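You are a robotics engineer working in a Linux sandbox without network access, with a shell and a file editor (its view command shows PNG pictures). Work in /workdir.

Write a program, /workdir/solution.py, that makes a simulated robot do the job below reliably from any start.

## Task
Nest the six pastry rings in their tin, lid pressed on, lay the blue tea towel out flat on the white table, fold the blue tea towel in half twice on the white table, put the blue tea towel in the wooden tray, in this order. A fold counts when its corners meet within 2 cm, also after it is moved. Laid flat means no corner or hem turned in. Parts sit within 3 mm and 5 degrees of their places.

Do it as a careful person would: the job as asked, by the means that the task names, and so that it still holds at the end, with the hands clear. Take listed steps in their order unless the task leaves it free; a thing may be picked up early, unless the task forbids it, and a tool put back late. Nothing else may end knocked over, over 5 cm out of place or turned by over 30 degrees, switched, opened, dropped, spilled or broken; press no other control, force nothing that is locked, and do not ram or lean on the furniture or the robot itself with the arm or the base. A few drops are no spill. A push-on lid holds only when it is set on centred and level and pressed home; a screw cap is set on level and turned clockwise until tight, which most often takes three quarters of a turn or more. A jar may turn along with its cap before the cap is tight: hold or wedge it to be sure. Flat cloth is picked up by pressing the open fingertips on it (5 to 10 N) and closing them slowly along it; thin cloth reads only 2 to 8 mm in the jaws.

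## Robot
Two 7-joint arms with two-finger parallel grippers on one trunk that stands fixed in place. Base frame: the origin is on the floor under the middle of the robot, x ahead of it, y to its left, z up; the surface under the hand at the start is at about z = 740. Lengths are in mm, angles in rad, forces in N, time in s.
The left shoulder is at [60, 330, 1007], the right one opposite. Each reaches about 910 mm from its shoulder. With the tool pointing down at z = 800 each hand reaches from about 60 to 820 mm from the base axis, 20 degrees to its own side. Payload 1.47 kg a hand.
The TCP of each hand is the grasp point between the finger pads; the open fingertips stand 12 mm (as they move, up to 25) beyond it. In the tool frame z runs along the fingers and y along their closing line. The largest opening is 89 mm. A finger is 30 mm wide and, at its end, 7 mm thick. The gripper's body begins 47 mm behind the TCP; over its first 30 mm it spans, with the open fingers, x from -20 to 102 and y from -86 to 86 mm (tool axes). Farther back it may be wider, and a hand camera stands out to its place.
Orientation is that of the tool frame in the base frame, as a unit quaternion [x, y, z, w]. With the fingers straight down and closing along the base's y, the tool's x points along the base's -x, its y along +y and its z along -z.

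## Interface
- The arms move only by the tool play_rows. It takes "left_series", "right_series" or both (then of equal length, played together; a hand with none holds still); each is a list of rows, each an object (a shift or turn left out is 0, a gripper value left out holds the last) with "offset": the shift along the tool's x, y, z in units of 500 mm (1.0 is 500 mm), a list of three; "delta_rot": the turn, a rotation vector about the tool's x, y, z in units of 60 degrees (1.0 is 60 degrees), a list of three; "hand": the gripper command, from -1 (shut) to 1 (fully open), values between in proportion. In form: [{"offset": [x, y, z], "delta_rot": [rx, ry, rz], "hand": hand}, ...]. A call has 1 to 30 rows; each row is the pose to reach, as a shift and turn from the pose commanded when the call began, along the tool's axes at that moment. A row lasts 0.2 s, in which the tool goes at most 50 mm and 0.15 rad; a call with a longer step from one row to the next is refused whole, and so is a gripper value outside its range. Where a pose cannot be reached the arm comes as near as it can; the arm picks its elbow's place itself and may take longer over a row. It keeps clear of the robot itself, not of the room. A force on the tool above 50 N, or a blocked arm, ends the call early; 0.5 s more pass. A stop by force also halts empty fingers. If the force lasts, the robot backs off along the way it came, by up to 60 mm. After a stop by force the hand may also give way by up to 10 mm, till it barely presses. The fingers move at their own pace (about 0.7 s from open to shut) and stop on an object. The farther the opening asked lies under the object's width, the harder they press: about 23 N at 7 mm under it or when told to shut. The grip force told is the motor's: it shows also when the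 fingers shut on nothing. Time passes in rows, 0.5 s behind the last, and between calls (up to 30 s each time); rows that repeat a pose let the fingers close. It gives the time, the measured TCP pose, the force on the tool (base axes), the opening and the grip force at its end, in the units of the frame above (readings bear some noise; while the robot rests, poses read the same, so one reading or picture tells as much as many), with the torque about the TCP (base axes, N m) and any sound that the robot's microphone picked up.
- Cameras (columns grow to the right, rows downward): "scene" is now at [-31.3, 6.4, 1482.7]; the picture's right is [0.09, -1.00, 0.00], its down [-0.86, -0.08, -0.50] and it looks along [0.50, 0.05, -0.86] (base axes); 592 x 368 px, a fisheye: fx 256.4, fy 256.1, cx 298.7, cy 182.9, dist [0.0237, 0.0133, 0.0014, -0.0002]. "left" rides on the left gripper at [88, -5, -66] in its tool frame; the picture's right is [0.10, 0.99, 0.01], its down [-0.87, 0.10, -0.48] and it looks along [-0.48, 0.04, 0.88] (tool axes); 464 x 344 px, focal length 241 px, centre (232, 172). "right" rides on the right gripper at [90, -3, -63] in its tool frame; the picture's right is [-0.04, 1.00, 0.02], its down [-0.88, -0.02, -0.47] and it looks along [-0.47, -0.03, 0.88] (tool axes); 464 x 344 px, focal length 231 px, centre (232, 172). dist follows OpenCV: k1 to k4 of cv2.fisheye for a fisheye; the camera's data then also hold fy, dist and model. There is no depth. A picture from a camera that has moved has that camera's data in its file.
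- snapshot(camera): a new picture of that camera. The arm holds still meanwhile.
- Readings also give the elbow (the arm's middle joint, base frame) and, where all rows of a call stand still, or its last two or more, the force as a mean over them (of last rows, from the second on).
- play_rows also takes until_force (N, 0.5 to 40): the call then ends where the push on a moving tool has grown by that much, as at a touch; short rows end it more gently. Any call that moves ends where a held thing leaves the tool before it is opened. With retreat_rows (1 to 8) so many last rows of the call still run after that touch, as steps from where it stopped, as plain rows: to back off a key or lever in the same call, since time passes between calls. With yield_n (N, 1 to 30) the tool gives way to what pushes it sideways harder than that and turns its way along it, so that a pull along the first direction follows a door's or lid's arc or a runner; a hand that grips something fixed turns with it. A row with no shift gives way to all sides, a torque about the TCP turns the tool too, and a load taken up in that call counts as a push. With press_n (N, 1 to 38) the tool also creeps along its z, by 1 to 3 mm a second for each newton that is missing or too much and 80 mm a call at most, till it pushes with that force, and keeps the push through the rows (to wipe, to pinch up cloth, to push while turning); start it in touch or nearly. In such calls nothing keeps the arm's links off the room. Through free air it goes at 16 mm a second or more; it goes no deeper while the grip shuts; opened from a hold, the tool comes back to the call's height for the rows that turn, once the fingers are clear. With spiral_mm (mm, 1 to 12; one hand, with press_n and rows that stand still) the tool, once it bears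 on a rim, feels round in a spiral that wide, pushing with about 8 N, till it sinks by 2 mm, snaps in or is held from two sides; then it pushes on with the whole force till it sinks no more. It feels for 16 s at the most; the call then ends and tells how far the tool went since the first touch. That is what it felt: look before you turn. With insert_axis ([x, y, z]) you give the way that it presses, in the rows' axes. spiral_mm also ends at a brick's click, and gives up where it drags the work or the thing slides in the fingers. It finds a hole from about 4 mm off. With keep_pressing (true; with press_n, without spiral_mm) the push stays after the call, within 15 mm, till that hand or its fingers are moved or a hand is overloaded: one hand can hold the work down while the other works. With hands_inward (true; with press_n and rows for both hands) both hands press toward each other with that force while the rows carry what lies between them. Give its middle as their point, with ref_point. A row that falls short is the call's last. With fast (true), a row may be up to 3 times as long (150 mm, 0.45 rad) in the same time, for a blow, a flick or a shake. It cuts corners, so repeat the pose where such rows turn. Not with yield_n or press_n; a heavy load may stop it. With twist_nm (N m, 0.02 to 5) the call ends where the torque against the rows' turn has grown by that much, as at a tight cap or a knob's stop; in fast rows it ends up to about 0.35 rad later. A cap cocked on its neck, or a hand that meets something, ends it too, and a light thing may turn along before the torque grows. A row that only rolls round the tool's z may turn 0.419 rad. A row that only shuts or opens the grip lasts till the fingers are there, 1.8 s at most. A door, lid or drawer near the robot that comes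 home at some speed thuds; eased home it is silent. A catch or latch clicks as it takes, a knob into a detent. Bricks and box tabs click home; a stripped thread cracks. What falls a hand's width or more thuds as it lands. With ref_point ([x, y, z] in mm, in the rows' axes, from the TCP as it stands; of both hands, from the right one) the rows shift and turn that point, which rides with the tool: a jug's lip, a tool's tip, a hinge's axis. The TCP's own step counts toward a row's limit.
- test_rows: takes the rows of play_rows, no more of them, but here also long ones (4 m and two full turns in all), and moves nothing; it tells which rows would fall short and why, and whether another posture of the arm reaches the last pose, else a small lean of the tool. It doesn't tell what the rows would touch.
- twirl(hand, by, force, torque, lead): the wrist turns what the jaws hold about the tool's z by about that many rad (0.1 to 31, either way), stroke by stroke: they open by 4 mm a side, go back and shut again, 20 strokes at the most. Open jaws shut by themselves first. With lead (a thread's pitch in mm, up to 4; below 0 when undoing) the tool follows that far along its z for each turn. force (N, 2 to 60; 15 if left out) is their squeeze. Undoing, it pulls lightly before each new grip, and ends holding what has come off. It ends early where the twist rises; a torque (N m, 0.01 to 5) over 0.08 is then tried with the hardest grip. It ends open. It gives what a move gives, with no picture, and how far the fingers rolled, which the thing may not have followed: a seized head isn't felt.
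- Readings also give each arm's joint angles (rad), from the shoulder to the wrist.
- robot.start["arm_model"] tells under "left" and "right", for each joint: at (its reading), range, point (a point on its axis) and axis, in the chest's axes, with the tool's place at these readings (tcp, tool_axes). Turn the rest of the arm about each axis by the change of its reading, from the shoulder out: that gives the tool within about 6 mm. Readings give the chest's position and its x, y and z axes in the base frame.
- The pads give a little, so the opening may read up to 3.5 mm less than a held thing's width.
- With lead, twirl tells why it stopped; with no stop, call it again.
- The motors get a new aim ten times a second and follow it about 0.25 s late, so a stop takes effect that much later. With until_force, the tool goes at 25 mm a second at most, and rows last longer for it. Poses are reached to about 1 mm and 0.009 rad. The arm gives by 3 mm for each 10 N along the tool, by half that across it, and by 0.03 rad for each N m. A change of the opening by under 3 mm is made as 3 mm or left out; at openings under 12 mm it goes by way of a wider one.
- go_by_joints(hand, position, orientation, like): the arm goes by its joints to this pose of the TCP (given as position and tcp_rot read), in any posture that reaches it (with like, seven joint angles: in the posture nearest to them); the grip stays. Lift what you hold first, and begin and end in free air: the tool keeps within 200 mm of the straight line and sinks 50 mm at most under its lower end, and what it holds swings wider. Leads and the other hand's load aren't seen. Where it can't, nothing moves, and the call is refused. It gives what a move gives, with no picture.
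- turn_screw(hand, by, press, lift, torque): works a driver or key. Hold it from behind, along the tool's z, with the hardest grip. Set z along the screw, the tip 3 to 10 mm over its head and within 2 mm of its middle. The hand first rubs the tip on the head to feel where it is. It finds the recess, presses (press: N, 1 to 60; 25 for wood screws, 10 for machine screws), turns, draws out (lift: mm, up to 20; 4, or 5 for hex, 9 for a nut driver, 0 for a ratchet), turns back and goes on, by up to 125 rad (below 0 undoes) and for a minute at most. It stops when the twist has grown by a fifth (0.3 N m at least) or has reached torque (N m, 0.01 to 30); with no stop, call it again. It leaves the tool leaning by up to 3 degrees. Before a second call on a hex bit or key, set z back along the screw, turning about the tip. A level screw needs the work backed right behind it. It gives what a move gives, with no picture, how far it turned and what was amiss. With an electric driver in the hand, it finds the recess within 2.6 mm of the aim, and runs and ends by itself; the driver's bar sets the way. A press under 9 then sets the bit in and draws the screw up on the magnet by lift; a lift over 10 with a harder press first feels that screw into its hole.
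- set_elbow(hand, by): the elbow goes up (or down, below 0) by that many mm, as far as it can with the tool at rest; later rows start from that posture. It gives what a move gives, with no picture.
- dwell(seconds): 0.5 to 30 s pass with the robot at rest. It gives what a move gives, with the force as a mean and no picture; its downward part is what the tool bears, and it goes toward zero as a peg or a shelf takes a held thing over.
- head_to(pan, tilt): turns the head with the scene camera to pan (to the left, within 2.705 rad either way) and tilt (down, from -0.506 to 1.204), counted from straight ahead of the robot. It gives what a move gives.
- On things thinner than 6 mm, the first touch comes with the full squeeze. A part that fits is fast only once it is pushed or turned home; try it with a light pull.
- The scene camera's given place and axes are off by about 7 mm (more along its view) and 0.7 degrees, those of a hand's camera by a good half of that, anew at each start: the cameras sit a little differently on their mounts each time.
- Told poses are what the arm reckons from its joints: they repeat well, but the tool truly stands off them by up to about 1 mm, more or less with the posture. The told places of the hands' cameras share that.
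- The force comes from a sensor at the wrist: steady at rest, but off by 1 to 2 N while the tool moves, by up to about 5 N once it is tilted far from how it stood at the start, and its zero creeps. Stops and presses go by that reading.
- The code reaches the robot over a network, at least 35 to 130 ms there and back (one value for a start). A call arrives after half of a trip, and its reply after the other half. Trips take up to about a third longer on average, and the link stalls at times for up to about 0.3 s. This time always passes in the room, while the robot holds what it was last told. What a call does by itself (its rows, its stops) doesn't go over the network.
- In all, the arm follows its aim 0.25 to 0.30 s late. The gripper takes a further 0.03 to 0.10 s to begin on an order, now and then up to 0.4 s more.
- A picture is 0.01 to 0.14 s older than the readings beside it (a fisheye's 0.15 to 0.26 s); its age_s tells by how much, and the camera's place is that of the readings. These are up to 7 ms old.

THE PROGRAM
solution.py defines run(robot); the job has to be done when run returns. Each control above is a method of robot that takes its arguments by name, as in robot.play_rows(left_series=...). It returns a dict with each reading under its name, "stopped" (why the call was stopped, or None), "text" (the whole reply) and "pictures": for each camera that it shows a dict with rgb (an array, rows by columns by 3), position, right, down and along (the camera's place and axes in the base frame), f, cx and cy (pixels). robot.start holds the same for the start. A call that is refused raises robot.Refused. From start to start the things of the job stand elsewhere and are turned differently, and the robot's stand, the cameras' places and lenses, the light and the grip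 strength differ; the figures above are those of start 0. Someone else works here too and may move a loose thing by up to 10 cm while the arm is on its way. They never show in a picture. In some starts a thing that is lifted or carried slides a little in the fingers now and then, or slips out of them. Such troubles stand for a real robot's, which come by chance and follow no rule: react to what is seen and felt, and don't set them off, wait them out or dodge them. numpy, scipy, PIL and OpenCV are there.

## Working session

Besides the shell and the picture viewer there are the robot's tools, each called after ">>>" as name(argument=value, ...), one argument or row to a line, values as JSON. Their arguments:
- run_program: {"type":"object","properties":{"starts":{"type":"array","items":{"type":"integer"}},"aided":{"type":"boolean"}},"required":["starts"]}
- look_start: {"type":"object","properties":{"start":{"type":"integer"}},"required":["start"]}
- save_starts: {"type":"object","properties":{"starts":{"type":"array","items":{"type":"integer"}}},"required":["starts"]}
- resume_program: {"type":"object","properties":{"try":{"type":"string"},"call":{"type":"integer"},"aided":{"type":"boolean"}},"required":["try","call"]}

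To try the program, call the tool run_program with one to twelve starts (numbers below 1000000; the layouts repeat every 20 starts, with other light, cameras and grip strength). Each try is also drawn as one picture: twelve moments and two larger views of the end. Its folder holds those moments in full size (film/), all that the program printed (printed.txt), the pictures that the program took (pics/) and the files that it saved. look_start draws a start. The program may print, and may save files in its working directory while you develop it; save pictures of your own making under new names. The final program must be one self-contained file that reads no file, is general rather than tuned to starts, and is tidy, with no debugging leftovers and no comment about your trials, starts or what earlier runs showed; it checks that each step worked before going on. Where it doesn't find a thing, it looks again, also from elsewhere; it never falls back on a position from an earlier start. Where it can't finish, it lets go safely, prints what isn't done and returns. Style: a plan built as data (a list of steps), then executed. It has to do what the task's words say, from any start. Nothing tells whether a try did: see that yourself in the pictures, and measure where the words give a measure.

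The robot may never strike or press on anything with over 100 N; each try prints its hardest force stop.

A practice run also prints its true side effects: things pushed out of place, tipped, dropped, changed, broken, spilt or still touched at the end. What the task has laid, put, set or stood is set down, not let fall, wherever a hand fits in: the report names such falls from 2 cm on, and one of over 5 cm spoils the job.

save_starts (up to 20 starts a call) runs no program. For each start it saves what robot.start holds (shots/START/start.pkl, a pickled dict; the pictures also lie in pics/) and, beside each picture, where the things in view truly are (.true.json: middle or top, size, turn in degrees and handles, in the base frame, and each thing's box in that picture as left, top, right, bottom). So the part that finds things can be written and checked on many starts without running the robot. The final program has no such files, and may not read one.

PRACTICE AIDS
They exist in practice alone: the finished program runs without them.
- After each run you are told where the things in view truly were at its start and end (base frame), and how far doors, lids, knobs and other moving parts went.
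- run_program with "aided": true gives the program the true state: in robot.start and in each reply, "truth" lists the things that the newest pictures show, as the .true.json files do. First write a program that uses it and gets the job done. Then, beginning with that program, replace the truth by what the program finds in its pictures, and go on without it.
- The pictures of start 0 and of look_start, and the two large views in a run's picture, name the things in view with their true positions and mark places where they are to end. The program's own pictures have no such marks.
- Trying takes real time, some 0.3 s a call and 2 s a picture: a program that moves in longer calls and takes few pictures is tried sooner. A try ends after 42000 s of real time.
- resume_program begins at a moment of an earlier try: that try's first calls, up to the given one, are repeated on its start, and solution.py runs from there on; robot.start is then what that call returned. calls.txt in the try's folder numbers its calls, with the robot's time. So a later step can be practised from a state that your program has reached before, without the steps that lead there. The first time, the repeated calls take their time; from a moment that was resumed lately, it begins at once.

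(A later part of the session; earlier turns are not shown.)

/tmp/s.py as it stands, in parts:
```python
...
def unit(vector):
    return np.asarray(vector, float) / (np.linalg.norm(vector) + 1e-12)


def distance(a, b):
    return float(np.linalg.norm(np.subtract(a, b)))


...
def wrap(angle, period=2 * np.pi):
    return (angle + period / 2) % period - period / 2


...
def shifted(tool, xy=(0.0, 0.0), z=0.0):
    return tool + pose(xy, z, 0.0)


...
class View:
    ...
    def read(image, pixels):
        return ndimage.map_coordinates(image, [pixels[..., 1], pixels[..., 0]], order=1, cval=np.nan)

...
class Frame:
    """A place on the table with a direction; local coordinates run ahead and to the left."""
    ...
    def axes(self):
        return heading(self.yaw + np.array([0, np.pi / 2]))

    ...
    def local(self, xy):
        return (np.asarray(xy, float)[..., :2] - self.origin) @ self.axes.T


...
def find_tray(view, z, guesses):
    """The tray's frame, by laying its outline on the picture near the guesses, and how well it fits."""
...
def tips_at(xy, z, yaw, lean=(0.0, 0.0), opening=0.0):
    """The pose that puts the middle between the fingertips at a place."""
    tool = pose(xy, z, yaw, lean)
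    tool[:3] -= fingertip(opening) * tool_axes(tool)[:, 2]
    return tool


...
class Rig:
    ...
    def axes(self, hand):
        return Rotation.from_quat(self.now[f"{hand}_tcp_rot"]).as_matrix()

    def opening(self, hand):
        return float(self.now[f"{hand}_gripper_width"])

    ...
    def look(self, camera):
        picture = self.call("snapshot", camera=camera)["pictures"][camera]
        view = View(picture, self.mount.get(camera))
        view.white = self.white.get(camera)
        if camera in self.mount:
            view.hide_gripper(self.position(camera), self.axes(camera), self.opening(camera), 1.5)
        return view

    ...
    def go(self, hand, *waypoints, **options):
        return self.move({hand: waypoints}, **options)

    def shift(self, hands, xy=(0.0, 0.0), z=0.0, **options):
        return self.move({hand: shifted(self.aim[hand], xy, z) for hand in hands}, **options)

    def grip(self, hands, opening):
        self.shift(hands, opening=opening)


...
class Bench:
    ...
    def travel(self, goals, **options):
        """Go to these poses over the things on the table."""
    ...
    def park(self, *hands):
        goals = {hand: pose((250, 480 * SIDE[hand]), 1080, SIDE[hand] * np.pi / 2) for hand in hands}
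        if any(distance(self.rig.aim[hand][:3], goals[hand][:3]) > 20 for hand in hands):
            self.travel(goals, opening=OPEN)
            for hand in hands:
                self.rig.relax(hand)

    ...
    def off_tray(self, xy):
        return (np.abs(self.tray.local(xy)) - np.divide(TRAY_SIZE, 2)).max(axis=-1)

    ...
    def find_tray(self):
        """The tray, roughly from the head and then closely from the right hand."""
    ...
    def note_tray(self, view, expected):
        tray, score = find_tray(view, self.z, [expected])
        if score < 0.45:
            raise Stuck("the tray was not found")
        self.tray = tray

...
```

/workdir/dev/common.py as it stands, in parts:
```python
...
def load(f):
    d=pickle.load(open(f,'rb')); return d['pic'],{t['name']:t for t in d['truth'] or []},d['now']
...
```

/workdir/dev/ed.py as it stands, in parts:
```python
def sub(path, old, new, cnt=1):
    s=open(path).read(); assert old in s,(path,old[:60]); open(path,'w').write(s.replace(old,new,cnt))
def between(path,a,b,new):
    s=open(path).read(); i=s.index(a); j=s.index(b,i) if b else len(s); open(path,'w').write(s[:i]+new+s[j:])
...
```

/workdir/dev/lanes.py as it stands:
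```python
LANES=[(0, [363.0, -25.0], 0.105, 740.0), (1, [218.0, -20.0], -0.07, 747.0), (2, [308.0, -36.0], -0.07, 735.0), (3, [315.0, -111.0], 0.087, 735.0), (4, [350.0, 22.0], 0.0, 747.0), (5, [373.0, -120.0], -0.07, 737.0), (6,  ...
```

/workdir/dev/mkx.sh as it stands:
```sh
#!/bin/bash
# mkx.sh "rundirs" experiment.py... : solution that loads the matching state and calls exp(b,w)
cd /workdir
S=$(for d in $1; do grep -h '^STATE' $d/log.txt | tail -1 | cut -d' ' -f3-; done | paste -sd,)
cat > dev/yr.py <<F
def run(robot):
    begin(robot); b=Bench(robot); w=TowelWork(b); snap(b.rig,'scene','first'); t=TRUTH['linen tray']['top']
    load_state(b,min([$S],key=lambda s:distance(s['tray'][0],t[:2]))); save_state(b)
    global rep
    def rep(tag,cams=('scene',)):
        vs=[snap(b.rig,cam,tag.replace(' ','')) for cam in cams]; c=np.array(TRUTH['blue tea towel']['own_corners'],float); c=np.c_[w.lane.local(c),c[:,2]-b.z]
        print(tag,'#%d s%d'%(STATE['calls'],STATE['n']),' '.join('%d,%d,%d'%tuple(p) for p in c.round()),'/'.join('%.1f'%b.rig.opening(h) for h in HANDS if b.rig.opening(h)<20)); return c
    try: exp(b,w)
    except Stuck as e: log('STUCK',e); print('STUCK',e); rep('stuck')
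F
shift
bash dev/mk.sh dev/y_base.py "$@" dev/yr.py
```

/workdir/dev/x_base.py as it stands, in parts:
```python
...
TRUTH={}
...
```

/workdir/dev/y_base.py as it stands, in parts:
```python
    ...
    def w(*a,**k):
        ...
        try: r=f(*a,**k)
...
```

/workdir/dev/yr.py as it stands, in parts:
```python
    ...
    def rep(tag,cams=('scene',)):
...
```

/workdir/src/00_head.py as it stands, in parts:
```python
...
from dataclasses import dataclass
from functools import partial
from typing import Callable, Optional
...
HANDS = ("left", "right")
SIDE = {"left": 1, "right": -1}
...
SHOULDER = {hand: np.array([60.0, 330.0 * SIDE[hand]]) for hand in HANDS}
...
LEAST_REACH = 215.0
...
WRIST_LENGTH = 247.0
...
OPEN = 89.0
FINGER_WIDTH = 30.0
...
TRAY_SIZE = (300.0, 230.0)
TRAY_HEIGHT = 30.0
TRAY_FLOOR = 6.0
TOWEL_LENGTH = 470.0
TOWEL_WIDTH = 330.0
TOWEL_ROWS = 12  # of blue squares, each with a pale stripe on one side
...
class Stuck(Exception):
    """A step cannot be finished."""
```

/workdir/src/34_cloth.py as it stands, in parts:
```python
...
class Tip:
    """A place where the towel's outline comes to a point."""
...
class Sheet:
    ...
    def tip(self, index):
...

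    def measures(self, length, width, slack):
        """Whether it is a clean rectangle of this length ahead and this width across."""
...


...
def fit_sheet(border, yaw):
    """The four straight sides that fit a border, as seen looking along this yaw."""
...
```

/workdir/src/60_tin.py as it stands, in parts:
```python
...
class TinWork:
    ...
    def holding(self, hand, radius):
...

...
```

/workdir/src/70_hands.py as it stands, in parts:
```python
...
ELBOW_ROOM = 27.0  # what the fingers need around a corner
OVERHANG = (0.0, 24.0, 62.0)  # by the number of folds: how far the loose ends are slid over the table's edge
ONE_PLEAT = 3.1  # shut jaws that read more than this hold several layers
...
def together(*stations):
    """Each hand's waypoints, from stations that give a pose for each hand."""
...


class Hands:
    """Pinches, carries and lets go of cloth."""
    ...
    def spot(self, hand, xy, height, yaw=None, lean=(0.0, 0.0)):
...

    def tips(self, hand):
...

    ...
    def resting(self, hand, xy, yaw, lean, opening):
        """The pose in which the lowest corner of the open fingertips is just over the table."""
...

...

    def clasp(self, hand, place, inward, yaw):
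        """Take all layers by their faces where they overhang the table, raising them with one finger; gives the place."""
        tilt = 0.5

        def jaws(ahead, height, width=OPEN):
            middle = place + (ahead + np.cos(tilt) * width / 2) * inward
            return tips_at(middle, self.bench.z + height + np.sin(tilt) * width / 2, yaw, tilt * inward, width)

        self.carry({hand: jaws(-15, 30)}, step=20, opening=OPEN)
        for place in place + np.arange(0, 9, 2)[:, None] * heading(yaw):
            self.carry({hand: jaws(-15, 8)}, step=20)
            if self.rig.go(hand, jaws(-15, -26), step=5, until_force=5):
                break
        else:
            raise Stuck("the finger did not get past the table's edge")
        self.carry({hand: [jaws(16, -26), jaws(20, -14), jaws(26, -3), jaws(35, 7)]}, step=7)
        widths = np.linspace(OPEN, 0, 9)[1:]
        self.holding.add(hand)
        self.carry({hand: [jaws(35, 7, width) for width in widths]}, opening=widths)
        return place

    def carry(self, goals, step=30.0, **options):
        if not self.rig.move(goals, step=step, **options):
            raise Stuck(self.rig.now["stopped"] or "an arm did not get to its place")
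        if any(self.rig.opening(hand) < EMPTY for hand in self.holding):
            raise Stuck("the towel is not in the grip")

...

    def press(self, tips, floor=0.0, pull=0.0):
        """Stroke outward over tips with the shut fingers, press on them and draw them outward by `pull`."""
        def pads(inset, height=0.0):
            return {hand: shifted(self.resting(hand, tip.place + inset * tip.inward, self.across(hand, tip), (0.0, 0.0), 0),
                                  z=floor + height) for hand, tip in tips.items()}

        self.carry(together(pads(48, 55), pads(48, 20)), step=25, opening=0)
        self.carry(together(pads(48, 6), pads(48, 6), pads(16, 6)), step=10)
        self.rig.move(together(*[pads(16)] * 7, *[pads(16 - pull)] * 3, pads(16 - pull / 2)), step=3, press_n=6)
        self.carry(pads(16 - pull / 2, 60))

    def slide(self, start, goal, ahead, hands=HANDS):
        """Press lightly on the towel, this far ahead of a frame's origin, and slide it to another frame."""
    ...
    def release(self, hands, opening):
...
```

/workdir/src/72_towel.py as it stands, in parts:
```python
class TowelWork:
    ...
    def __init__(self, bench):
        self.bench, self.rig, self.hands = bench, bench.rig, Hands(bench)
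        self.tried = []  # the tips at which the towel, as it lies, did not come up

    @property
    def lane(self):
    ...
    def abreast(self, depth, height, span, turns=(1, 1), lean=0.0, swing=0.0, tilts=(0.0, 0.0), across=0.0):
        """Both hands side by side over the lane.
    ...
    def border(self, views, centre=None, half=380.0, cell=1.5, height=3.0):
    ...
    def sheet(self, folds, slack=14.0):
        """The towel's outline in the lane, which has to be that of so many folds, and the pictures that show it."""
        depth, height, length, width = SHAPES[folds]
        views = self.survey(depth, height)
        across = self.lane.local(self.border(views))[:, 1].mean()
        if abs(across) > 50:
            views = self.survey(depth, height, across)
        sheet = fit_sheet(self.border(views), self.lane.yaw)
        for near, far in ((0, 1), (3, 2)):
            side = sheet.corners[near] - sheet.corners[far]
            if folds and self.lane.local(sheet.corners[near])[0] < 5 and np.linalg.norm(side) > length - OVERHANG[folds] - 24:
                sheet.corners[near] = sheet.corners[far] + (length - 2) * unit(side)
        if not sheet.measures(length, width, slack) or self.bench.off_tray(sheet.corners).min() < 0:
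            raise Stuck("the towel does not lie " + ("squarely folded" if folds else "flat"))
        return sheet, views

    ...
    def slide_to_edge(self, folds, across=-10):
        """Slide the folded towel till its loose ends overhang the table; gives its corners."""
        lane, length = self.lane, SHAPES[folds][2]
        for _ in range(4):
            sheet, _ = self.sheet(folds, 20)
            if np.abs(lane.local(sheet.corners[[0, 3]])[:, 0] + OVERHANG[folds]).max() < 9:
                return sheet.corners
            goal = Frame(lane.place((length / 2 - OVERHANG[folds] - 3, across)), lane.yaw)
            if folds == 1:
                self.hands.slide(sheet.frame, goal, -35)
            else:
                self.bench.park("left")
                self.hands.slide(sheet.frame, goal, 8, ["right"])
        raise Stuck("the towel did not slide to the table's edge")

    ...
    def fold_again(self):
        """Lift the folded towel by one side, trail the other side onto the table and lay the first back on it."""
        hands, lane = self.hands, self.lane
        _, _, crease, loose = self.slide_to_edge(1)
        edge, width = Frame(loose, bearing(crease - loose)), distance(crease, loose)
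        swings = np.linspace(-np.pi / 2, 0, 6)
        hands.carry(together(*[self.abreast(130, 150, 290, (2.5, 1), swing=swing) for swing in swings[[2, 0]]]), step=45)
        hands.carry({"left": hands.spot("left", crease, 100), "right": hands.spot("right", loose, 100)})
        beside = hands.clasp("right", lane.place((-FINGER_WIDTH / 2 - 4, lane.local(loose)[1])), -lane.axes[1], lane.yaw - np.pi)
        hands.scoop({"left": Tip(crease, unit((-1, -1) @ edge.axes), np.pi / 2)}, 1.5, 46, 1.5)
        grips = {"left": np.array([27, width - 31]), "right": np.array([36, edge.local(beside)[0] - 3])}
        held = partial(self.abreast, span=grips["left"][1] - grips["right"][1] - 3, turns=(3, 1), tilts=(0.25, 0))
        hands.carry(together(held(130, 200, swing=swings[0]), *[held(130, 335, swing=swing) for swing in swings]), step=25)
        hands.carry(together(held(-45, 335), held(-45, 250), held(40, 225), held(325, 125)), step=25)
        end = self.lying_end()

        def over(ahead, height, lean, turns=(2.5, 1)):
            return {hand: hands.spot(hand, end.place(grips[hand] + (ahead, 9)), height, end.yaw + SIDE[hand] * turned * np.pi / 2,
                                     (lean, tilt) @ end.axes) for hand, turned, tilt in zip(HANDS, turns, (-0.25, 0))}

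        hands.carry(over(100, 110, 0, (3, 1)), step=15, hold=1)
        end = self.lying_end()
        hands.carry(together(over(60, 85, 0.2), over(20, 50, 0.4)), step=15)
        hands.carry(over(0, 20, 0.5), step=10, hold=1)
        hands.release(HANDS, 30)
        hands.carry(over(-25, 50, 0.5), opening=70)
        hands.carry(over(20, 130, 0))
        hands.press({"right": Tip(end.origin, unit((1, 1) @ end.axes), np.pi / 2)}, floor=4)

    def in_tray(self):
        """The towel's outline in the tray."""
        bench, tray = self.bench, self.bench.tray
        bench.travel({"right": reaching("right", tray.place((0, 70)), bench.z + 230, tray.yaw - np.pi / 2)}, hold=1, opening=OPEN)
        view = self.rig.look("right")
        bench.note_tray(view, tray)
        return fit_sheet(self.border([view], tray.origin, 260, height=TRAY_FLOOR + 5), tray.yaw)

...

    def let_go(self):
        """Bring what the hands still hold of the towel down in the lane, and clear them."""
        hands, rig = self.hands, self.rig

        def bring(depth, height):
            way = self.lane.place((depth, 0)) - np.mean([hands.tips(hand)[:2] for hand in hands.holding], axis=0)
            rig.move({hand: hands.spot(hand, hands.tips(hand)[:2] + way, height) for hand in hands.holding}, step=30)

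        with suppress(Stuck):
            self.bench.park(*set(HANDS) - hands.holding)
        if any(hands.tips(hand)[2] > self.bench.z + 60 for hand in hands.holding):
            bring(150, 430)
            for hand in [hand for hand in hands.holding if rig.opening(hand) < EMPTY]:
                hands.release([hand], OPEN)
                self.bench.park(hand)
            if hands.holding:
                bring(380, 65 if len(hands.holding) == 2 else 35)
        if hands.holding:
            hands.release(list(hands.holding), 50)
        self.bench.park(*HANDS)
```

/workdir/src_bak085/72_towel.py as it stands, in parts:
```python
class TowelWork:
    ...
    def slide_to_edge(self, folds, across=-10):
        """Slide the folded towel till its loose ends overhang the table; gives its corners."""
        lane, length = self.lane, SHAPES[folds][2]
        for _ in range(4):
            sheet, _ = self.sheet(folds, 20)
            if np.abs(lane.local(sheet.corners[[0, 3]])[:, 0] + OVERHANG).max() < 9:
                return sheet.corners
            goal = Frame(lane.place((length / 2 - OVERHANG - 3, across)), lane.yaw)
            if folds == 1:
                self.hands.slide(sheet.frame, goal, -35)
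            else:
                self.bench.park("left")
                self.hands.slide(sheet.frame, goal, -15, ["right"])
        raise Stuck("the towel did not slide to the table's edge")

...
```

```bash
cd /workdir && cat src/10_geometry.py src/32_scene.py && python3 - <<'E'
import json,glob
for s in range(0,20):
    f=glob.glob(f'shots/{s}/pics/*scene*.true.json')
    d=json.load(open(f[0]))
    if s==0: print(json.dumps(d)[:2500])
E
```

```text
# ---------------------------------------------------------------- geometry


def unit(vector):
    return np.asarray(vector, float) / (np.linalg.norm(vector) + 1e-12)


def distance(a, b):
    return float(np.linalg.norm(np.subtract(a, b)))


def heading(angle):
    return np.stack([np.cos(angle), np.sin(angle)], axis=-1)


def bearing(vector):
    return float(np.arctan2(vector[1], vector[0]))


def wrap(angle, period=2 * np.pi):
    return (angle + period / 2) % period - period / 2


def at(xy, z):
    """Points of the plane, raised to the height z."""
    xy = np.asarray(xy, float)[..., :2]
    return np.concatenate([xy, np.broadcast_to(z, xy.shape[:-1])[..., None]], axis=-1)


def turn(vector):
    return Rotation.from_rotvec(vector).as_matrix()


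def turn_vector(matrix):
    return Rotation.from_matrix(matrix).as_rotvec()


def pose(xy, z, yaw, lean=(0.0, 0.0)):
    """A tool pose: fingers down, the camera behind them looking toward yaw, then swung by lean."""
    return np.array([xy[0], xy[1], z, yaw, lean[0], lean[1]], float)


def tool_axes(tool):
    return turn([tool[5], -tool[4], 0]) @ turn([0, 0, tool[3]]) @ np.diag([-1.0, 1.0, -1.0])


def shifted(tool, xy=(0.0, 0.0), z=0.0):
    return tool + pose(xy, z, 0.0)


def fingertip(opening):
    """How far the fingertips stand beyond the TCP: they swing on links of 55 mm."""
    return float(np.sqrt(55.0 ** 2 - (opening / 2 - 9.0) ** 2) - 30.0)


class Grid:
    """A patch of a level plane as an array: rows run along x, columns along y."""

    def __init__(self, low, high, cell):
        self.low = np.asarray(low, float)[:2]
        self.cell = cell
        self.shape = tuple(np.round((np.asarray(high)[:2] - self.low) / cell).astype(int) + 1)
        self.xy = self.place(np.moveaxis(np.indices(self.shape), 0, -1))

    @classmethod
    def around(cls, centre, half, cell):
        centre = np.asarray(centre, float)[:2]
        return cls(centre - half, centre + half, cell)

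    def place(self, index):
        return self.low + np.asarray(index) * self.cell

    def index(self, xy):
        return (np.asarray(xy)[..., :2] - self.low) / self.cell

    def sample(self, values, xy):
        index = np.moveaxis(np.atleast_2d(self.index(xy)), -1, 0)
        return ndimage.map_coordinates(values.astype(np.float32), index, order=1)


# ---------------------------------------------------------------- the table and the tray


@dataclass
class Frame:
    """A place on the table with a direction; local coordinates run ahead and to the left."""
    origin: np.ndarray
    yaw: float

    @property
    def axes(self):
        return heading(self.yaw + np.array([0, np.pi / 2]))

    def place(self, local):
        return self.origin + np.asarray(local, float) @ self.axes

    def local(self, xy):
        return (np.asarray(xy, float)[..., :2] - self.origin) @ self.axes.T


def rectangle(size):
    """Corners about the origin, counter-clockwise from the near right one."""
    return np.array([(-1, -1), (1, -1), (1, 1), (-1, 1)]) * np.asarray(size) / 2


def find_front_edge(views, z):
    """The table's frame: its origin lies on the front edge, straight ahead of the robot."""
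    depths, across = np.arange(170.0, 450.0, 2.0), np.arange(-260.0, 400.0, 6.0)
    yaws = np.radians(np.arange(-14, 14.1, 0.25))
    rise = np.zeros((len(yaws), len(depths)))
    for row, yaw in zip(rise, yaws):
        points = at(depths[:, None, None] * [1, 0] + across[:, None] * heading(yaw + np.pi / 2), z)
        for colours, seen in (view.sample(points) for view in views):
            slope = ndimage.gaussian_filter1d(brightness(colours), 1.5, axis=0, order=1)
            row += (np.tanh(30 * slope) * seen).sum(axis=1)
    yaw, depth = np.unravel_index(rise.argmax(), rise.shape)
    return Frame(np.array([depths[depth], 0.0]), yaws[yaw])


def find_tray(view, z, guesses):
    """The tray's frame, by laying its outline on the picture near the guesses, and how well it fits."""
    red, blue = view.tints()
    wood = (red - blue - brightness(view.rgb)).astype(np.float32)
    corners = rectangle(TRAY_SIZE)
    sides = np.linspace(corners, np.roll(corners, -1, axis=0), 14)[1:-1].reshape(-1, 2)
    normals = np.tile([(0, -1), (1, 0), (0, 1), (-1, 0)], (12, 1))

    def fit(values, band):
        spin = np.exp(1j * values[:, 2:])
        points, outward = (np.stack([(part @ [1, 1j] * spin).real, (part @ [1, 1j] * spin).imag], axis=-1)
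                           for part in (sides, normals))
        points = points + values[:, None, :2]
        height = z + TRAY_HEIGHT * (((points - view.position[:2]) * outward).sum(axis=-1) > 0)
        (inner, seen), (outer, _) = (view.sample(at(points + way * outward, height), wood) for way in (-band, band))
        return (np.tanh(2.5 * (inner - outer)) * seen).mean(axis=1)

    values = np.array([[*guess.origin, guess.yaw] for guess in guesses])
    steps = np.mgrid[-2:3, -2:3, -2:3].reshape(3, -1).T * [1, 1, 1 / 150]
    for band in (14.0, 8.0, 5.0, 3.0):
        values = (values[np.argsort(-fit(values, 1.7 * band))[:4], None] + 0.6 * band * steps).reshape(-1, 3)
    scores = fit(values, 4.0)
    return Frame(values[scores.argmax(), :2], values[scores.argmax(), 2]), float(scores.max())


{"time_s": 0.0, "things": [{"name": "smallest pastry ring", "centre": [458.0, 148.0, 755.0], "size": [21.0, 21.0, 30.0], "yaw": -138.0, "tilt": 0, "foot_top_z": [740.0, 770.0], "box": [268, 158, 274, 167]}, {"name": "very small pastry ring", "centre": [397.0, -103.0, 755.0], "size": [29.0, 29.0, 30.0], "yaw": -126.0, "tilt": 0, "foot_top_z": [740.0, 770.0], "box": [339, 177, 349, 189]}, {"name": "small pastry ring", "centre": [386.0, 46.0, 755.0], "size": [36.0, 36.0, 30.0], "yaw": -3.0, "tilt": 0, "foot_top_z": [740.0, 770.0], "box": [293, 176, 305, 190]}, {"name": "medium pastry ring", "centre": [412.0, 328.0, 755.0], "size": [44.0, 44.0, 30.0], "yaw": 118.0, "tilt": 0, "foot_top_z": [740.0, 770.0], "box": [211, 163, 225, 178]}, {"name": "large pastry ring", "centre": [631.0, 111.0, 755.0], "size": [51.0, 51.0, 30.0], "yaw": 9.0, "tilt": 0, "foot_top_z": [740.0, 770.0], "box": [280, 120, 294, 135]}, {"name": "largest pastry ring", "centre": [502.0, -196.0, 755.0], "size": [59.0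, 59.0, 30.0], "yaw": -89.0, "tilt": 0, "foot_top_z": [740.0, 770.0], "box": [361, 150, 379, 169]}, {"name": "tin lid", "centre": [428.0, 243.0, 754.0], "size": [76.0, 76.0, 28.0], "yaw": -159.0, "tilt": 0, "foot_top_z": [740.0, 768.0], "box": [232, 160, 254, 181]}, {"name": "blue tea towel", "centre": [645.0, -49.0, 764.0], "corners": [[529.0, -144.0, 756.0], [677.0, -131.0, 744.0], [737.0, 48.0, 757.0], [599.0, 39.0, 764.0]], "top_z": 822.0, "own_corners": [[736.0, 48.0, 741.0], [753.0, -44.0, 741.0], [528.0, -127.0, 741.0], [679.0, -43.0, 780.0]], "lies_open": 0.19, "box": [305, 104, 357, 155]}, {"name": "white table", "top": [662.0, 359.0, 740.0], "size": [1650.0, 675.0], "yaw": -84.0}, {"name": "linen tray", "top": [658.0, -350.0, 746.0], "size": [214.0, 284.0], "yaw": -75.0}, {"name": "ring tin", "centre": [581.0, 253.0, 759.0], "size": [70.0, 70.0, 38.0], "yaw": -68.0, "tilt": 0, "foot_top_z": [740.0, 778.0], "box": [238, 124, 258, 144]}, {"name": "wooden tray", "centre": [658.0, -350.0, 755.0], "size": [230.0, 300.0, 30.0], "yaw": -75.0, "tilt": 0, "foot_top_z": [740.0, 770.0], "box": [364, 99, 442, 168]}, {"name": "green t-shirt", "centre": [535.0, 528.0, 768.0], "corners": [[444.0, 433.0, 744.0], [603.0, 429.0, 757.0], [598.0, 630.0, 755.0], [496.0, 619.0, 783.0]], "top_z": 820.0, "own_corners": [[592.0, 475.0, 742.0], [501.0, 503.0, 741.0], [592.0, 593.0, 741.0], [580.0, 549.0, 777.0]], "lies_open": 0.22, "neck": [569.0, 556.0, 769.0], "box": [152, 124, 208, 166]}]}
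```

```bash
cd /workdir && cat src/34_cloth.py; cat dev/lanes.py; cat dev/ed.py
```

```text
# ---------------------------------------------------------------- the towel in pictures


@dataclass
class Tip:
    """A place where the towel's outline comes to a point."""
    place: np.ndarray
    inward: np.ndarray
    angle: float

    @property
    def square(self):
        return abs(self.angle - np.pi / 2) < 0.4


@dataclass
class Sheet:
    """A four-sided outline: its corners, counter-clockwise from the near right one, and its deepest flaw."""
    corners: np.ndarray
    flaw: float

    @property
    def sides(self):
        return np.linalg.norm(self.corners - np.roll(self.corners, -1, axis=0), axis=1)

    @property
    def frame(self):
        return Frame(self.corners.mean(axis=0), bearing([-1, 1, 1, -1] @ self.corners))

    def tip(self, index):
        corner = self.corners[index]
        return Tip(corner, unit(unit(self.corners[index - 1] - corner) + unit(self.corners[index - 3] - corner)), np.pi / 2)

    def measures(self, length, width, slack):
        """Whether it is a clean rectangle of this length ahead and this width across."""
        return self.flaw < slack + 5 and np.abs(self.sides - [length, width] * 2).max() < slack


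def grown(mask, by, grid):
    return ndimage.distance_transform_edt(~mask) * grid.cell <= by


def dye_map(views, points):
    """How blue these points look in the nearest pictures, and which of them any picture shows."""
    dye, seen = 0.0, 0.0
    for view in views:
        red, blue = view.tints()
        values, in_view = view.sample(points, (blue - red) * (blue > -0.12) * (view.rgb[..., 0] < 240))
        weight = in_view / np.linalg.norm(points - view.position, axis=-1) ** 8
        dye, seen = dye + values * weight, seen + weight
    return dye / (seen + 1e-60), seen > 0


def blue_squares(dye, grid):
    """The largest group of the towel's squares."""
    squares = dye > max(0.3, 0.55 * np.percentile(dye, 99.8))
    squares = ndimage.binary_opening(squares, iterations=int(np.ceil(1.4 / grid.cell)))
    return squares & largest_patch(grown(squares, 15, grid))


def towel_mask(views, grid, z, table):
    """The cells of the table that the towel covers: its blue squares and the pale stripes beside them."""
    dye, seen = dye_map(views, at(grid.xy, z))
    seen &= table.local(grid.xy)[..., 0] > 0
    squares = blue_squares(dye * seen, grid)
    if squares.sum() * grid.cell ** 2 < 600:
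        raise Stuck("the towel is not in sight")
    near = grown(squares, 16, grid) & seen
    around = grown(near, 25, grid) & ~near & seen
    total, weight = (cv2.GaussianBlur(around * layer, (0, 0), 12 / grid.cell) for layer in (dye.clip(-0.04, 0.16), 1.0))
    mask = near & (dye > 0.075 + total / (weight + 1e-4))
    return largest_patch(ndimage.binary_fill_holes(~grown(~grown(mask, 14, grid), 14, grid)))


def hanging_dye(view, top, sideways, grid):
    """How blue an upright plane looks; the grid runs sideways and down from a point."""
    return dye_map([view], top + grid.xy @ [at(sideways, 0), (0, 0, -1)])[0]


def outline(mask, grid):
    """Points along a patch's border, 2 mm apart."""
    contours, _ = cv2.findContours(mask.astype(np.uint8), cv2.RETR_EXTERNAL, cv2.CHAIN_APPROX_NONE)
    points = ndimage.gaussian_filter1d(grid.place(max(contours, key=len)[:, 0, ::-1]), 1.5, axis=0, mode="wrap")
    points = np.vstack([points, points[:1]])
    run = np.r_[0, np.cumsum(np.linalg.norm(np.diff(points, axis=0), axis=1))]
    return np.stack([np.interp(np.arange(0, run[-1], 2.0), run, axis) for axis in points.T], axis=-1)


def tip_at(border, index):
    """The tip at a point of the border; where straight edges meet there, it is their crossing."""
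    sides = [border[(index + way * np.arange(8, 36)) % len(border)] for way in (1, -1)]
    middles = [side.mean(axis=0) for side in sides]
    ways = [unit(np.linspace(-1, 1, len(side)) @ side) for side in sides]
    angle = float(np.arccos(np.clip(ways[0] @ ways[1], -1, 1)))
    runs = np.linalg.lstsq(np.transpose([ways[0], -ways[1]]), middles[1] - middles[0], rcond=None)[0]
    crossing = middles[0] + runs[0] * ways[0]
    if abs(angle - np.pi / 2) < 0.35 and distance(crossing, border[index]) < 13:
        return Tip(crossing, unit(ways[0] + ways[1]), angle)
    return Tip(border[index], unit(np.mean(middles, axis=0) - border[index]), angle)


def find_tips(border):
    """The border's outward points."""
    chord = np.roll(border, -15, axis=0) - np.roll(border, 15, axis=0)
    out = border - np.roll(border, 15, axis=0)
    sense = np.sign(cv2.contourArea(border.astype(np.float32), oriented=True))
    bulge = sense * (out[:, 0] * chord[:, 1] - out[:, 1] * chord[:, 0]) / (np.linalg.norm(chord, axis=1) + 1e-9)
    peaks = (bulge > 10) & (bulge == ndimage.maximum_filter1d(bulge, 25, mode="wrap"))
    return [tip_at(border, index) for index in np.flatnonzero(peaks)]


def farthest_tip(border, direction):
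    return tip_at(border, int(np.argmax(border @ direction)))


def corner_likeness(views, tip, z):
    """How well the outline and the squares at a tip match those of an open corner, up to 1."""
    grid = Grid.around(tip.place, 90, 1.5)
    dye, _ = dye_map(views, at(grid.xy, z))
    patch = Grid((-18, -18), (54, 54), 3.0).xy.reshape(-1, 2)
    patch = patch[patch.sum(axis=1) < 75]
    bands = [np.where((patch * TOWEL_ROWS / TOWEL_LENGTH + start) % 1 < STRIPE, 0.3, 1.0) * (patch > 0) for start in (0, STRIPE)]
    models = [first[:, 0] * second[:, 1] for first in bands for second in bands]
    places = Grid.around(tip.place, 12, 3.0).xy.reshape(-1, 1, 2)
    seen = np.vstack([grid.sample(dye, Frame(places, bearing(tip.inward) - np.pi / 4 + swing).place(patch))
                      for swing in np.linspace(-0.5, 0.5, 9)])
    return float(np.nan_to_num(1 - cdist(models, seen, "correlation")).max())


def edge_middles(views, corners, z):
    """The middles of the flat towel's left and right edges, counted off on its rows of squares."""
    starts, ways = corners[[3, 0]], corners[[2, 1]] - corners[[3, 0]]
    run = (np.arange(20 * TOWEL_ROWS) + 0.5) / (20 * TOWEL_ROWS)
    dye, _ = dye_map(views, at(np.linspace(*(starts[:, None] + run[:, None] * ways[:, None]), 64), z))
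    first_square = (1 - STRIPE) / 2 * np.sign(dye[:, 1:5].mean() - dye[:, -5:-1].mean())
    wave = np.exp(2j * np.pi * (TOWEL_ROWS * run - first_square)) * (np.abs(run - 0.5) < 2 / TOWEL_ROWS)
    ahead = np.angle([strip.mean(axis=0) @ wave for strip in (dye[2:10], dye[-10:-2])]) / (2 * np.pi * TOWEL_ROWS)
    return starts + (0.5 + ahead[:, None]) * ways


def fit_sheet(border, yaw):
    """The four straight sides that fit a border, as seen looking along this yaw."""
    turned = yaw + wrap(np.radians(cv2.minAreaRect(border.astype(np.float32))[2]) - yaw, np.pi / 2)
    normals, offsets = [], []
    for outward in turned + np.pi / 2 * np.arange(-2, 2):
        side = Frame(np.zeros(2), outward)
        out, along = side.local(border).T
        fitted = chosen = (out > out.max() - 45) & (np.abs(along - along.mean()) < 0.44 * np.ptp(along))
        if chosen.sum() < 10:
            raise Stuck("the towel does not have four sides")
        for _ in range(4):
            slope, offset = np.polyfit(along[fitted], out[fitted], 1)
            off = np.abs(out - slope * along - offset)
            fitted = chosen & (off <= np.percentile(off[chosen], 75))
        normals.append(side.place((1.0, -slope)))
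        offsets.append(offset)
    corners = np.array([np.linalg.solve([normals[i], normals[i - 3]], [offsets[i], offsets[i - 3]]) for i in range(4)])
    off = np.abs(border @ np.transpose(normals) - offsets).min(axis=1)
    blunt = np.linalg.norm(border - corners[:, None], axis=-1).min(axis=1)
    return Sheet(corners, float(max(off.max(), blunt.max())))


LANES=[(0, [363.0, -25.0], 0.105, 740.0), (1, [218.0, -20.0], -0.07, 747.0), (2, [308.0, -36.0], -0.07, 735.0), (3, [315.0, -111.0], 0.087, 735.0), (4, [350.0, 22.0], 0.0, 747.0), (5, [373.0, -120.0], -0.07, 737.0), (6, [334.0, -123.0], 0.052, 739.0), (7, [371.0, -7.0], 0.07, 737.0), (8, [228.0, -88.0], 0.0, 734.0), (9, [251.0, -78.0], -0.087, 736.0), (10, [274.0, -196.0], -0.122, 739.0), (11, [304.0, -75.0], 0.087, 741.0), (12, [362.0, -146.0], -0.087, 746.0), (13, [298.0, -24.0], -0.07, 740.0), (14, [326.0, -100.0], -0.035, 743.0), (15, [250.0, -19.0], 0.087, 749.0), (16, [294.0, -121.0], 0.07, 730.0), (17, [282.0, -4.0], 0.0, 733.0), (18, [272.0, 2.0], 0.087, 736.0), (19, [307.0, -86.0], 0.035, 749.0)]
def sub(path, old, new, cnt=1):
    s=open(path).read(); assert old in s,(path,old[:60]); open(path,'w').write(s.replace(old,new,cnt))
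def between(path,a,b,new):
    s=open(path).read(); i=s.index(a); j=s.index(b,i) if b else len(s); open(path,'w').write(s[:i]+new+s[j:])
H='src/70_hands.py'; T='src/72_towel.py'; C='src/34_cloth.py'; B='src/50_bench.py'; P='src/90_plan.py'; R='src/40_rig.py'; TIN='src/60_tin.py'
```

```bash
cd /workdir && cat > dev/t43.py <<'E'
import json,glob,numpy as np
exec(''.join(open(f).read() for f in sorted(glob.glob('src/*.py'))))
exec(open('dev/lanes.py').read())
for s,o,yaw,z in LANES:
    d={t['name']:t for t in json.load(open(glob.glob(f'shots/{s}/pics/*scene*.true.json')[0]))['things']}
    lane=Frame(np.array(o),yaw); t=d['wooden tray']; tb=d['white table']
    ty=wrap(np.radians(t['yaw'])+np.pi/2-yaw,np.pi)
    tc=lane.local(tb['top'])
    others=[k for k in d if 'ring' not in k and 'tray' not in k and k not in('tin lid','blue tea towel','white table')]
    print(s,o,'tray',lane.local(t['centre']).round(),round(np.degrees(ty)),'tin',lane.local(d['ring tin']['centre']).round(),'table right end',round(tc[1]-tb['size'][0]/2),'deep',tb['size'][1],[(k,lane.local(d[k].get('centre',d[k].get('top'))).round().tolist()) for k in others])
E
python3 dev/t43.py
```

```text
0 [363.0, -25.0] tray [ 259. -354.] 9 tin [246. 254.] table right end -474 deep 675.0 [('green t-shirt', [229.0, 532.0])]
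1 [218.0, -20.0] tray [ 231. -340.] -2 tin [251. 256.] table right end -461 deep 675.0 [('green t-shirt', [228.0, 545.0])]
2 [308.0, -36.0] tray [ 190. -352.] 5 tin [245. 257.] table right end -473 deep 675.0 [('green t-shirt', [229.0, 533.0])]
3 [315.0, -111.0] tray [ 229. -368.] -1 tin [235. 258.] table right end -478 deep 675.0 [('green t-shirt', [229.0, 528.0])]Traceback (most recent call last):
  File "/workdir/dev/t43.py", line 6, in <module>
    lane=Frame(np.array(o),yaw); t=d['wooden tray']; tb=d['white table']
                                                        ~^^^^^^^^^^^^^^^
KeyError: 'white table'
```

```bash
cd /workdir && sed -i "s/tb=d\['white table'\]/tb=d.get('white table',{'top':[0,0,0],'size':[0,0]})/" dev/t43.py && python3 dev/t43.py | cut -c1-150
```

```text
0 [363.0, -25.0] tray [ 259. -354.] 9 tin [246. 254.] table right end -474 deep 675.0 [('green t-shirt', [229.0, 532.0])]
1 [218.0, -20.0] tray [ 231. -340.] -2 tin [251. 256.] table right end -461 deep 675.0 [('green t-shirt', [228.0, 545.0])]
2 [308.0, -36.0] tray [ 190. -352.] 5 tin [245. 257.] table right end -473 deep 675.0 [('green t-shirt', [229.0, 533.0])]
3 [315.0, -111.0] tray [ 229. -368.] -1 tin [235. 258.] table right end -478 deep 675.0 [('green t-shirt', [229.0, 528.0])]
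4 [350.0, 22.0] tray [ 271. -340.] 7 tin [238. 245.] table right end -22 deep 0 []Traceback (most recent call last):
  File "/workdir/dev/t43.py", line 6, in <module>
    lane=Frame(np.array(o),yaw); t=d['wooden tray']; tb=d.get('white table',{'top':[0,0,0],'size':[0,0]})
                                   ~^^^^^^^^^^^^^^^
KeyError: 'wooden tray'
```

```bash
cd /workdir && python3 - <<'E'
exec(open('dev/ed.py').read())
sub('dev/t43.py',"for t in json.load(open(glob.glob(f'shots/{s}/pics/*scene*.true.json')[0]))['things']}","for f in glob.glob(f'shots/{s}/pics/*.true.json') for t in json.load(open(f))['things']}\n    if 'wooden tray' not in d or 'ring tin' not in d: print(s,'-'); continue")
E
python3 dev/t43.py | cut -c1-150 | tail -16
```

```text
4 [350.0, 22.0] tray [ 271. -340.] 7 tin [238. 245.] table right end -22 deep 0 []
5 -
6 [334.0, -123.0] tray [ 212. -351.] 4 tin [255. 257.] table right end -465 deep 675.0 [('green t-shirt', [227.0, 540.0])]
7 [371.0, -7.0] tray [ 168. -345.] 4 tin [239. 257.] table right end -478 deep 675.0 [('green t-shirt', [227.0, 526.0])]
8 [228.0, -88.0] tray [ 213. -347.] 3 tin [251. 257.] table right end -473 deep 675.0 [('green t-shirt', [228.0, 532.0])]
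9 [251.0, -78.0] tray [ 261. -333.] -2 tin [226. 250.] table right end -479 deep 675.0 [('green t-shirt', [227.0, 526.0])]
10 -
11 [304.0, -75.0] tray [ 236. -325.] 7 tin [230. 230.] table right end -490 deep 675.0 [('green t-shirt', [229.0, 516.0])]
12 [362.0, -146.0] tray [ 259. -342.] -5 tin [228. 251.] table right end -479 deep 675.0 [('green t-shirt', [228.0, 527.0])]
13 [298.0, -24.0] tray [ 186. -347.] 13 tin [251. 239.] table right end -481 deep 675.0 [('green t-shirt', [230.0, 525.0])]
14 [326.0, -100.0] tray [ 253. -348.] 5 tin [250. 257.] table right end -476 deep 675.0 [('green t-shirt', [227.0, 528.0])]
15 [250.0, -19.0] tray [ 284. -349.] 15 tin [237. 235.] table right end -500 deep 675.0 [('green t-shirt', [228.0, 505.0])]
16 [294.0, -121.0] tray [ 245. -343.] 3 tin [236. 257.] table right end -481 deep 675.0 [('green t-shirt', [229.0, 524.0])]
17 [282.0, -4.0] tray [ 238. -354.] 2 tin [229. 257.] table right end -470 deep 675.0 [('green t-shirt', [229.0, 536.0])]
18 [272.0, 2.0] tray [ 196. -346.] 1 tin [231. 257.] table right end -462 deep 675.0 [('green t-shirt', [228.0, 543.0])]
19 [307.0, -86.0] tray [ 166. -340.] -4 tin [228. 252.] table right end -476 deep 675.0 [('green t-shirt', [228.0, 530.0])]
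```

```bash
cd /workdir && cp -r src src_bak095 && python3 - <<'E'
exec(open('dev/ed.py').read())
sub(H,"OVERHANG = (0.0, 24.0, 62.0)  # by the number of folds: how far the loose ends are slid over the table's edge","OVERHANG = 24.0  # how far the folded towel's loose ends are slid over the table's edge")
sub(T,"OVERHANG[folds]","OVERHANG",9)
sub(T,'self.hands.slide(sheet.frame, goal, 8, ["right"])','self.hands.slide(sheet.frame, goal, -15, ["right"])')
between(H,"    def clasp(","    def carry(",'''    def clasp(self, hand, corner, side):
        """Take all layers by their faces at the overhanging left (1) or right (-1) corner; gives where the finger went in."""
        table, tilt = self.bench.table, 0.5
        inward, yaw = -side * table.axes[1], table.yaw + SIDE[hand] * np.pi
        places = [table.place((-FINGER_WIDTH / 2 - gap, table.local(corner)[1])) for gap in range(4, 15, 2)]
        wrist = places[0] - 100 * inward - SHOULDER[hand]
        back = max(np.sqrt(max(LEAST_REACH ** 2 - wrist[1] ** 2, 0)) - wrist[0], 0) / WRIST_LENGTH * -table.axes[0]

        def jaws(ahead, height, width=OPEN):
            middle = place + (ahead + np.cos(tilt) * width / 2) * inward - min(height, 0) * back
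            return tips_at(middle, self.bench.z + height + np.sin(tilt) * width / 2, yaw, tilt * inward + back, width)

        for place in places:
            self.carry({hand: [jaws(-15, 30), jaws(-15, 8)]}, step=20, opening=OPEN)
            if self.rig.go(hand, jaws(-15, -26), step=5, until_force=5):
                break
        else:
            raise Stuck("the finger did not get past the table's edge")
        self.carry({hand: [jaws(16, -26), jaws(20, -14), jaws(26, -3), jaws(35, 7)]}, step=7)
        widths = np.linspace(OPEN, 0, 9)[1:]
        self.holding.add(hand)
        self.carry({hand: [jaws(35, 7, width) for width in widths]}, opening=widths)
        return place

''')
sub(T,'''beside = hands.clasp("right", lane.place((-FINGER_WIDTH / 2 - 4, lane.local(loose)[1])), -lane.axes[1], lane.yaw - np.pi)''','''beside = hands.clasp("right", loose, 1)''')
sub(H,'''    def press(self, tips, floor=0.0, pull=0.0):''','''    def press(self, tips, floor=0.0, pull=0.0, turned=1.0):''')
sub(H,'''            return {hand: shifted(self.resting(hand, tip.place + inset * tip.inward, self.across(hand, tip), (0.0, 0.0), 0),
                                  z=floor + height) for hand, tip in tips.items()}''','''            return {hand: shifted(self.resting(hand, tip.place + inset * tip.inward, self.across(hand, tip, turned), (0.0, 0.0), 0),
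                                  z=floor + height) for hand, tip in tips.items()}''')
sub('src/00_head.py',"from functools import partial","from functools import cached_property, partial")
sub(T,"    @property\n    def lane(self):","    @cached_property\n    def lane(self):")
sub(T,"        self.tried = []  # the tips at which the towel, as it lies, did not come up\n","        self.tried = []  # the tips at which the towel, as it lies, did not come up\n        self.tray_home = None  # where the tray belongs, while it is elsewhere\n")
between(T,"    def in_tray(","    def let_go(",'''    def look_at_tray(self, expected):
        """Find the tray about where it is expected; gives the picture."""
        self.bench.travel({"right": self.hands.spot("right", expected.place((0, 70)), 230, expected.yaw - np.pi / 2)},
                          hold=1, opening=OPEN)
        view = self.rig.look("right")
        self.bench.note_tray(view, expected)
        return view

    def slide_tray(self, *route):
        """Take the tray by the wall that faces the lane and slide it through these frames."""
        bench, hands, rig = self.bench, self.hands, self.rig

        def at_wall(tray, height=16):
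            return hands.spot("right", tray.place((-30, (TRAY_SIZE[1] - TRAY_WALL) / 2)), height, tray.yaw - np.pi)

        bench.travel({"right": at_wall(bench.tray, 40)}, opening=32)
        if not rig.go("right", at_wall(bench.tray), step=5, until_force=5):
            raise Stuck("the fingers did not get over the tray's wall")
        rig.grip(["right"], 0)
        slid = abs(rig.opening("right") - TRAY_WALL) < 5 and rig.go("right", *map(at_wall, route), step=20, hold=1)
        rig.grip(["right"], 32)
        rig.shift(["right"], z=60)
        if not slid:
            raise Stuck("the tray did not slide along")
        self.look_at_tray(route[-1])

    def tray_route(self):
        """The tray's way from beside the lane, behind the towel, till it lies across the lane."""
        stations = [*np.linspace((350, -320, 0), (350, -130, np.pi / 2), 7), (295, -10, np.pi / 2)]
        return [Frame(self.lane.place((depth, across)), self.lane.yaw + turned) for depth, across, turned in stations]

    def put_away(self):
        """Draw the tray up, take the folded towel by both of its open corners and trail it in."""
        bench, hands, lane = self.bench, self.hands, self.lane
        corners = self.slide_to_edge(2, lane.local(bench.table.origin)[1])
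        bench.find_tray()
        self.tray_home = bench.tray
        self.slide_tray(*self.tray_route())

        def held(edge, ahead, height, hanging, span=TOWEL_LENGTH / 2 - 74):
            depth, across = lane.local(edge.place((ahead + 5, 0)))
            return self.abreast(depth, height, span, [2 + SLANT * hanging] * 2, 0, edge.yaw - lane.yaw, [(1 - hanging) / 2] * 2, across)

        start = Frame(corners[[0, 3]].mean(axis=0), lane.yaw)
        goal = Frame(bench.tray.place((0, TOWEL_WIDTH / 4 - 5)), bench.tray.yaw - np.pi / 2)
        bench.travel(held(start, 0, 100, 0, 260))
        for hand, corner in zip(HANDS, corners[[3, 0]]):
            hands.clasp(hand, corner, SIDE[hand])
        rise = ((15, 45, 0.2), (50, 100, 0.6), (115, 150, 1), (175, 170, 1), (175, 230, 1))
        hands.carry(together(*[held(start, *stage) for stage in rise]), step=20)
        hands.carry(together(*[held(goal, *stage) for stage in rise[::-1]]), step=20)
        hands.carry(held(goal, 0, 26, 0), step=10, hold=1)
        hands.release(HANDS, 30)
        hands.carry(held(goal, 0, 56, 0, 215), opening=70)
        hands.carry(held(goal, 20, 110, 0, 260))
        hands.press({hand: Tip(goal.place((0, SIDE[hand] * TOWEL_LENGTH / 4)), unit((1, -SIDE[hand]) @ goal.axes), np.pi / 2)
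                     for hand in HANDS}, floor=TRAY_FLOOR + 4, turned=2.5)

    def check_put_away(self):
        bench = self.bench
        bench.park("left")
        view = self.look_at_tray(bench.tray)
        sheet = fit_sheet(self.border([view], bench.tray.origin, 260, height=TRAY_FLOOR + 5), bench.tray.yaw)
        if not sheet.measures(TOWEL_LENGTH / 2, TOWEL_WIDTH / 2, 16) or bench.off_tray(sheet.corners).max() > 0:
            raise Stuck("the towel does not lie folded in the tray")

    def return_tray(self):
        self.slide_tray(*self.tray_route()[-2::-1], self.tray_home)

''')
sub('src/00_head.py',"TRAY_FLOOR = 6.0\n","TRAY_FLOOR = 6.0\nTRAY_WALL = 8.0\n")
E
cat > dev/z30.py <<'E'
SLANT=0.6
def gaps(c): return 'gaps '+' '.join('%d'%(distance(c[i],c[j])) for i in range(4) for j in range(i))+' top %d open %s'%(TRUTH['blue tea towel']['top_z']-Z,TRUTH['blue tea towel']['lies_open'])
def exp(b,w):
    global Z; Z=b.z
    rig,hands,lane=b.rig,w.hands,w.lane
    def tr(): t=TRUTH['wooden tray']; print('tray',lane.local(t['centre']).round(),t['yaw'],'found',lane.local(b.tray.origin).round(),round(np.degrees(b.tray.yaw)))
    print(gaps(rep('before')))
    carry=Hands.carry
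    def c2(self,goals,step=30.0,**o):
        carry(self,goals,step,**o)
        if len(self.holding)==2 and step in (20,10) or (o.get('opening') is not None and np.ndim(o['opening'])==0 and o['opening']==70): print(gaps(rep('c',('scene',))))
    Hands.carry=c2
    w.put_away(); tr()
    try: w.check_put_away()
    except Stuck as e: print(e)
    print(gaps(rep('put',('right',))))
    w.return_tray(); print(gaps(rep('back',('right',)))); tr(); print('home',lane.local(w.tray_home.origin).round(),round(np.degrees(w.tray_home.yaw)))
E
bash dev/mkx.sh runs/083_start66 dev/z30.py
```

```text
(no output)
```

>>> resume_program(
  try="083_start66",
  call=456,
  aided=true,
)

```text
start 66: the program ran to its end; ended at 872 s after 23 calls; force stops 0; side effects: none; picture: runs/096_start66/film.png
truly, at the start (base frame, mm): smallest pastry ring middle [514.0, 11.0, 746.0], turned -112.0 degrees; very small pastry ring middle [350.0, -40.0, 746.0], turned 173.0 degrees; small pastry ring middle [498.0, 70.0, 746.0], turned 92.0 degrees; medium pastry ring middle [409.0, -85.0, 746.0], turned -74.0 degrees; large pastry ring middle [422.0, 224.0, 746.0], turned 102.0 degrees; largest pastry ring middle [460.0, -293.0, 746.0], turned -87.0 degrees; tin lid middle [395.0, -221.0, 745.0], turned 124.0 degrees; blue tea towel middle [559.0, -82.0, 749.0], its own corners [[662.0, 38.0, 738.0], [672.0, -48.0, 742.0], [463.0, -189.0, 732.0], [492.0, -92.0, 757.0]], 23% lying open; white table top [652.0, 254.0, 731.0], turned -87.0 degrees; linen tray top [564.0, -463.0, 737.0], turned -83.0 degrees; ring tin middle [575.0, 147.0, 750.0], turned -67.0 degrees; green t-shirt middle [533.0, 428.0, 759.0], its own corners (two of the hem, then the upper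 outer ends) [[587.0, 373.0, 733.0], [497.0, 405.0, 732.0], [593.0, 491.0, 732.0], [579.0, 447.0, 767.0]], the middle of its top edge [568.0, 455.0, 760.0], 22% lying open; wooden tray middle [564.0, -463.0, 746.0], turned -83.0 degrees
truly, at the end (base frame, mm): tin lid middle [578.0, 147.0, 775.0], turned 124.0 degrees; blue tea towel middle [378.0, -1.0, 735.0], its own corners [[297.0, -116.0, 736.0], [318.0, -119.0, 734.0], [307.0, -113.0, 734.0], [301.0, -117.0, 733.0]], 26% lying open; white table top [652.0, 254.0, 731.0], turned -87.0 degrees; linen tray top [564.0, -463.0, 737.0], turned -83.0 degrees; wooden tray middle [564.0, -463.0, 746.0], turned -83.0 degrees; green t-shirt middle [533.0, 428.0, 759.0], its own corners (two of the hem, then the upper outer ends) [[587.0, 373.0, 733.0], [497.0, 405.0, 732.0], [593.0, 491.0, 732.0], [579.0, 447.0, 767.0]], the middle of its top edge [568.0, 455.0, 760.0], 22% lying open
before #2 s2 75,-115,7 96,-119,3 85,-112,4 78,-116,3 0.0
gaps 21 10 12 5 18 8 top 28 open 0.26
STUCK the fingers did not get over the tray's wall
stuck #23 s11 -30,4,5 -9,-1,3 -19,6,3 -26,2,2
```

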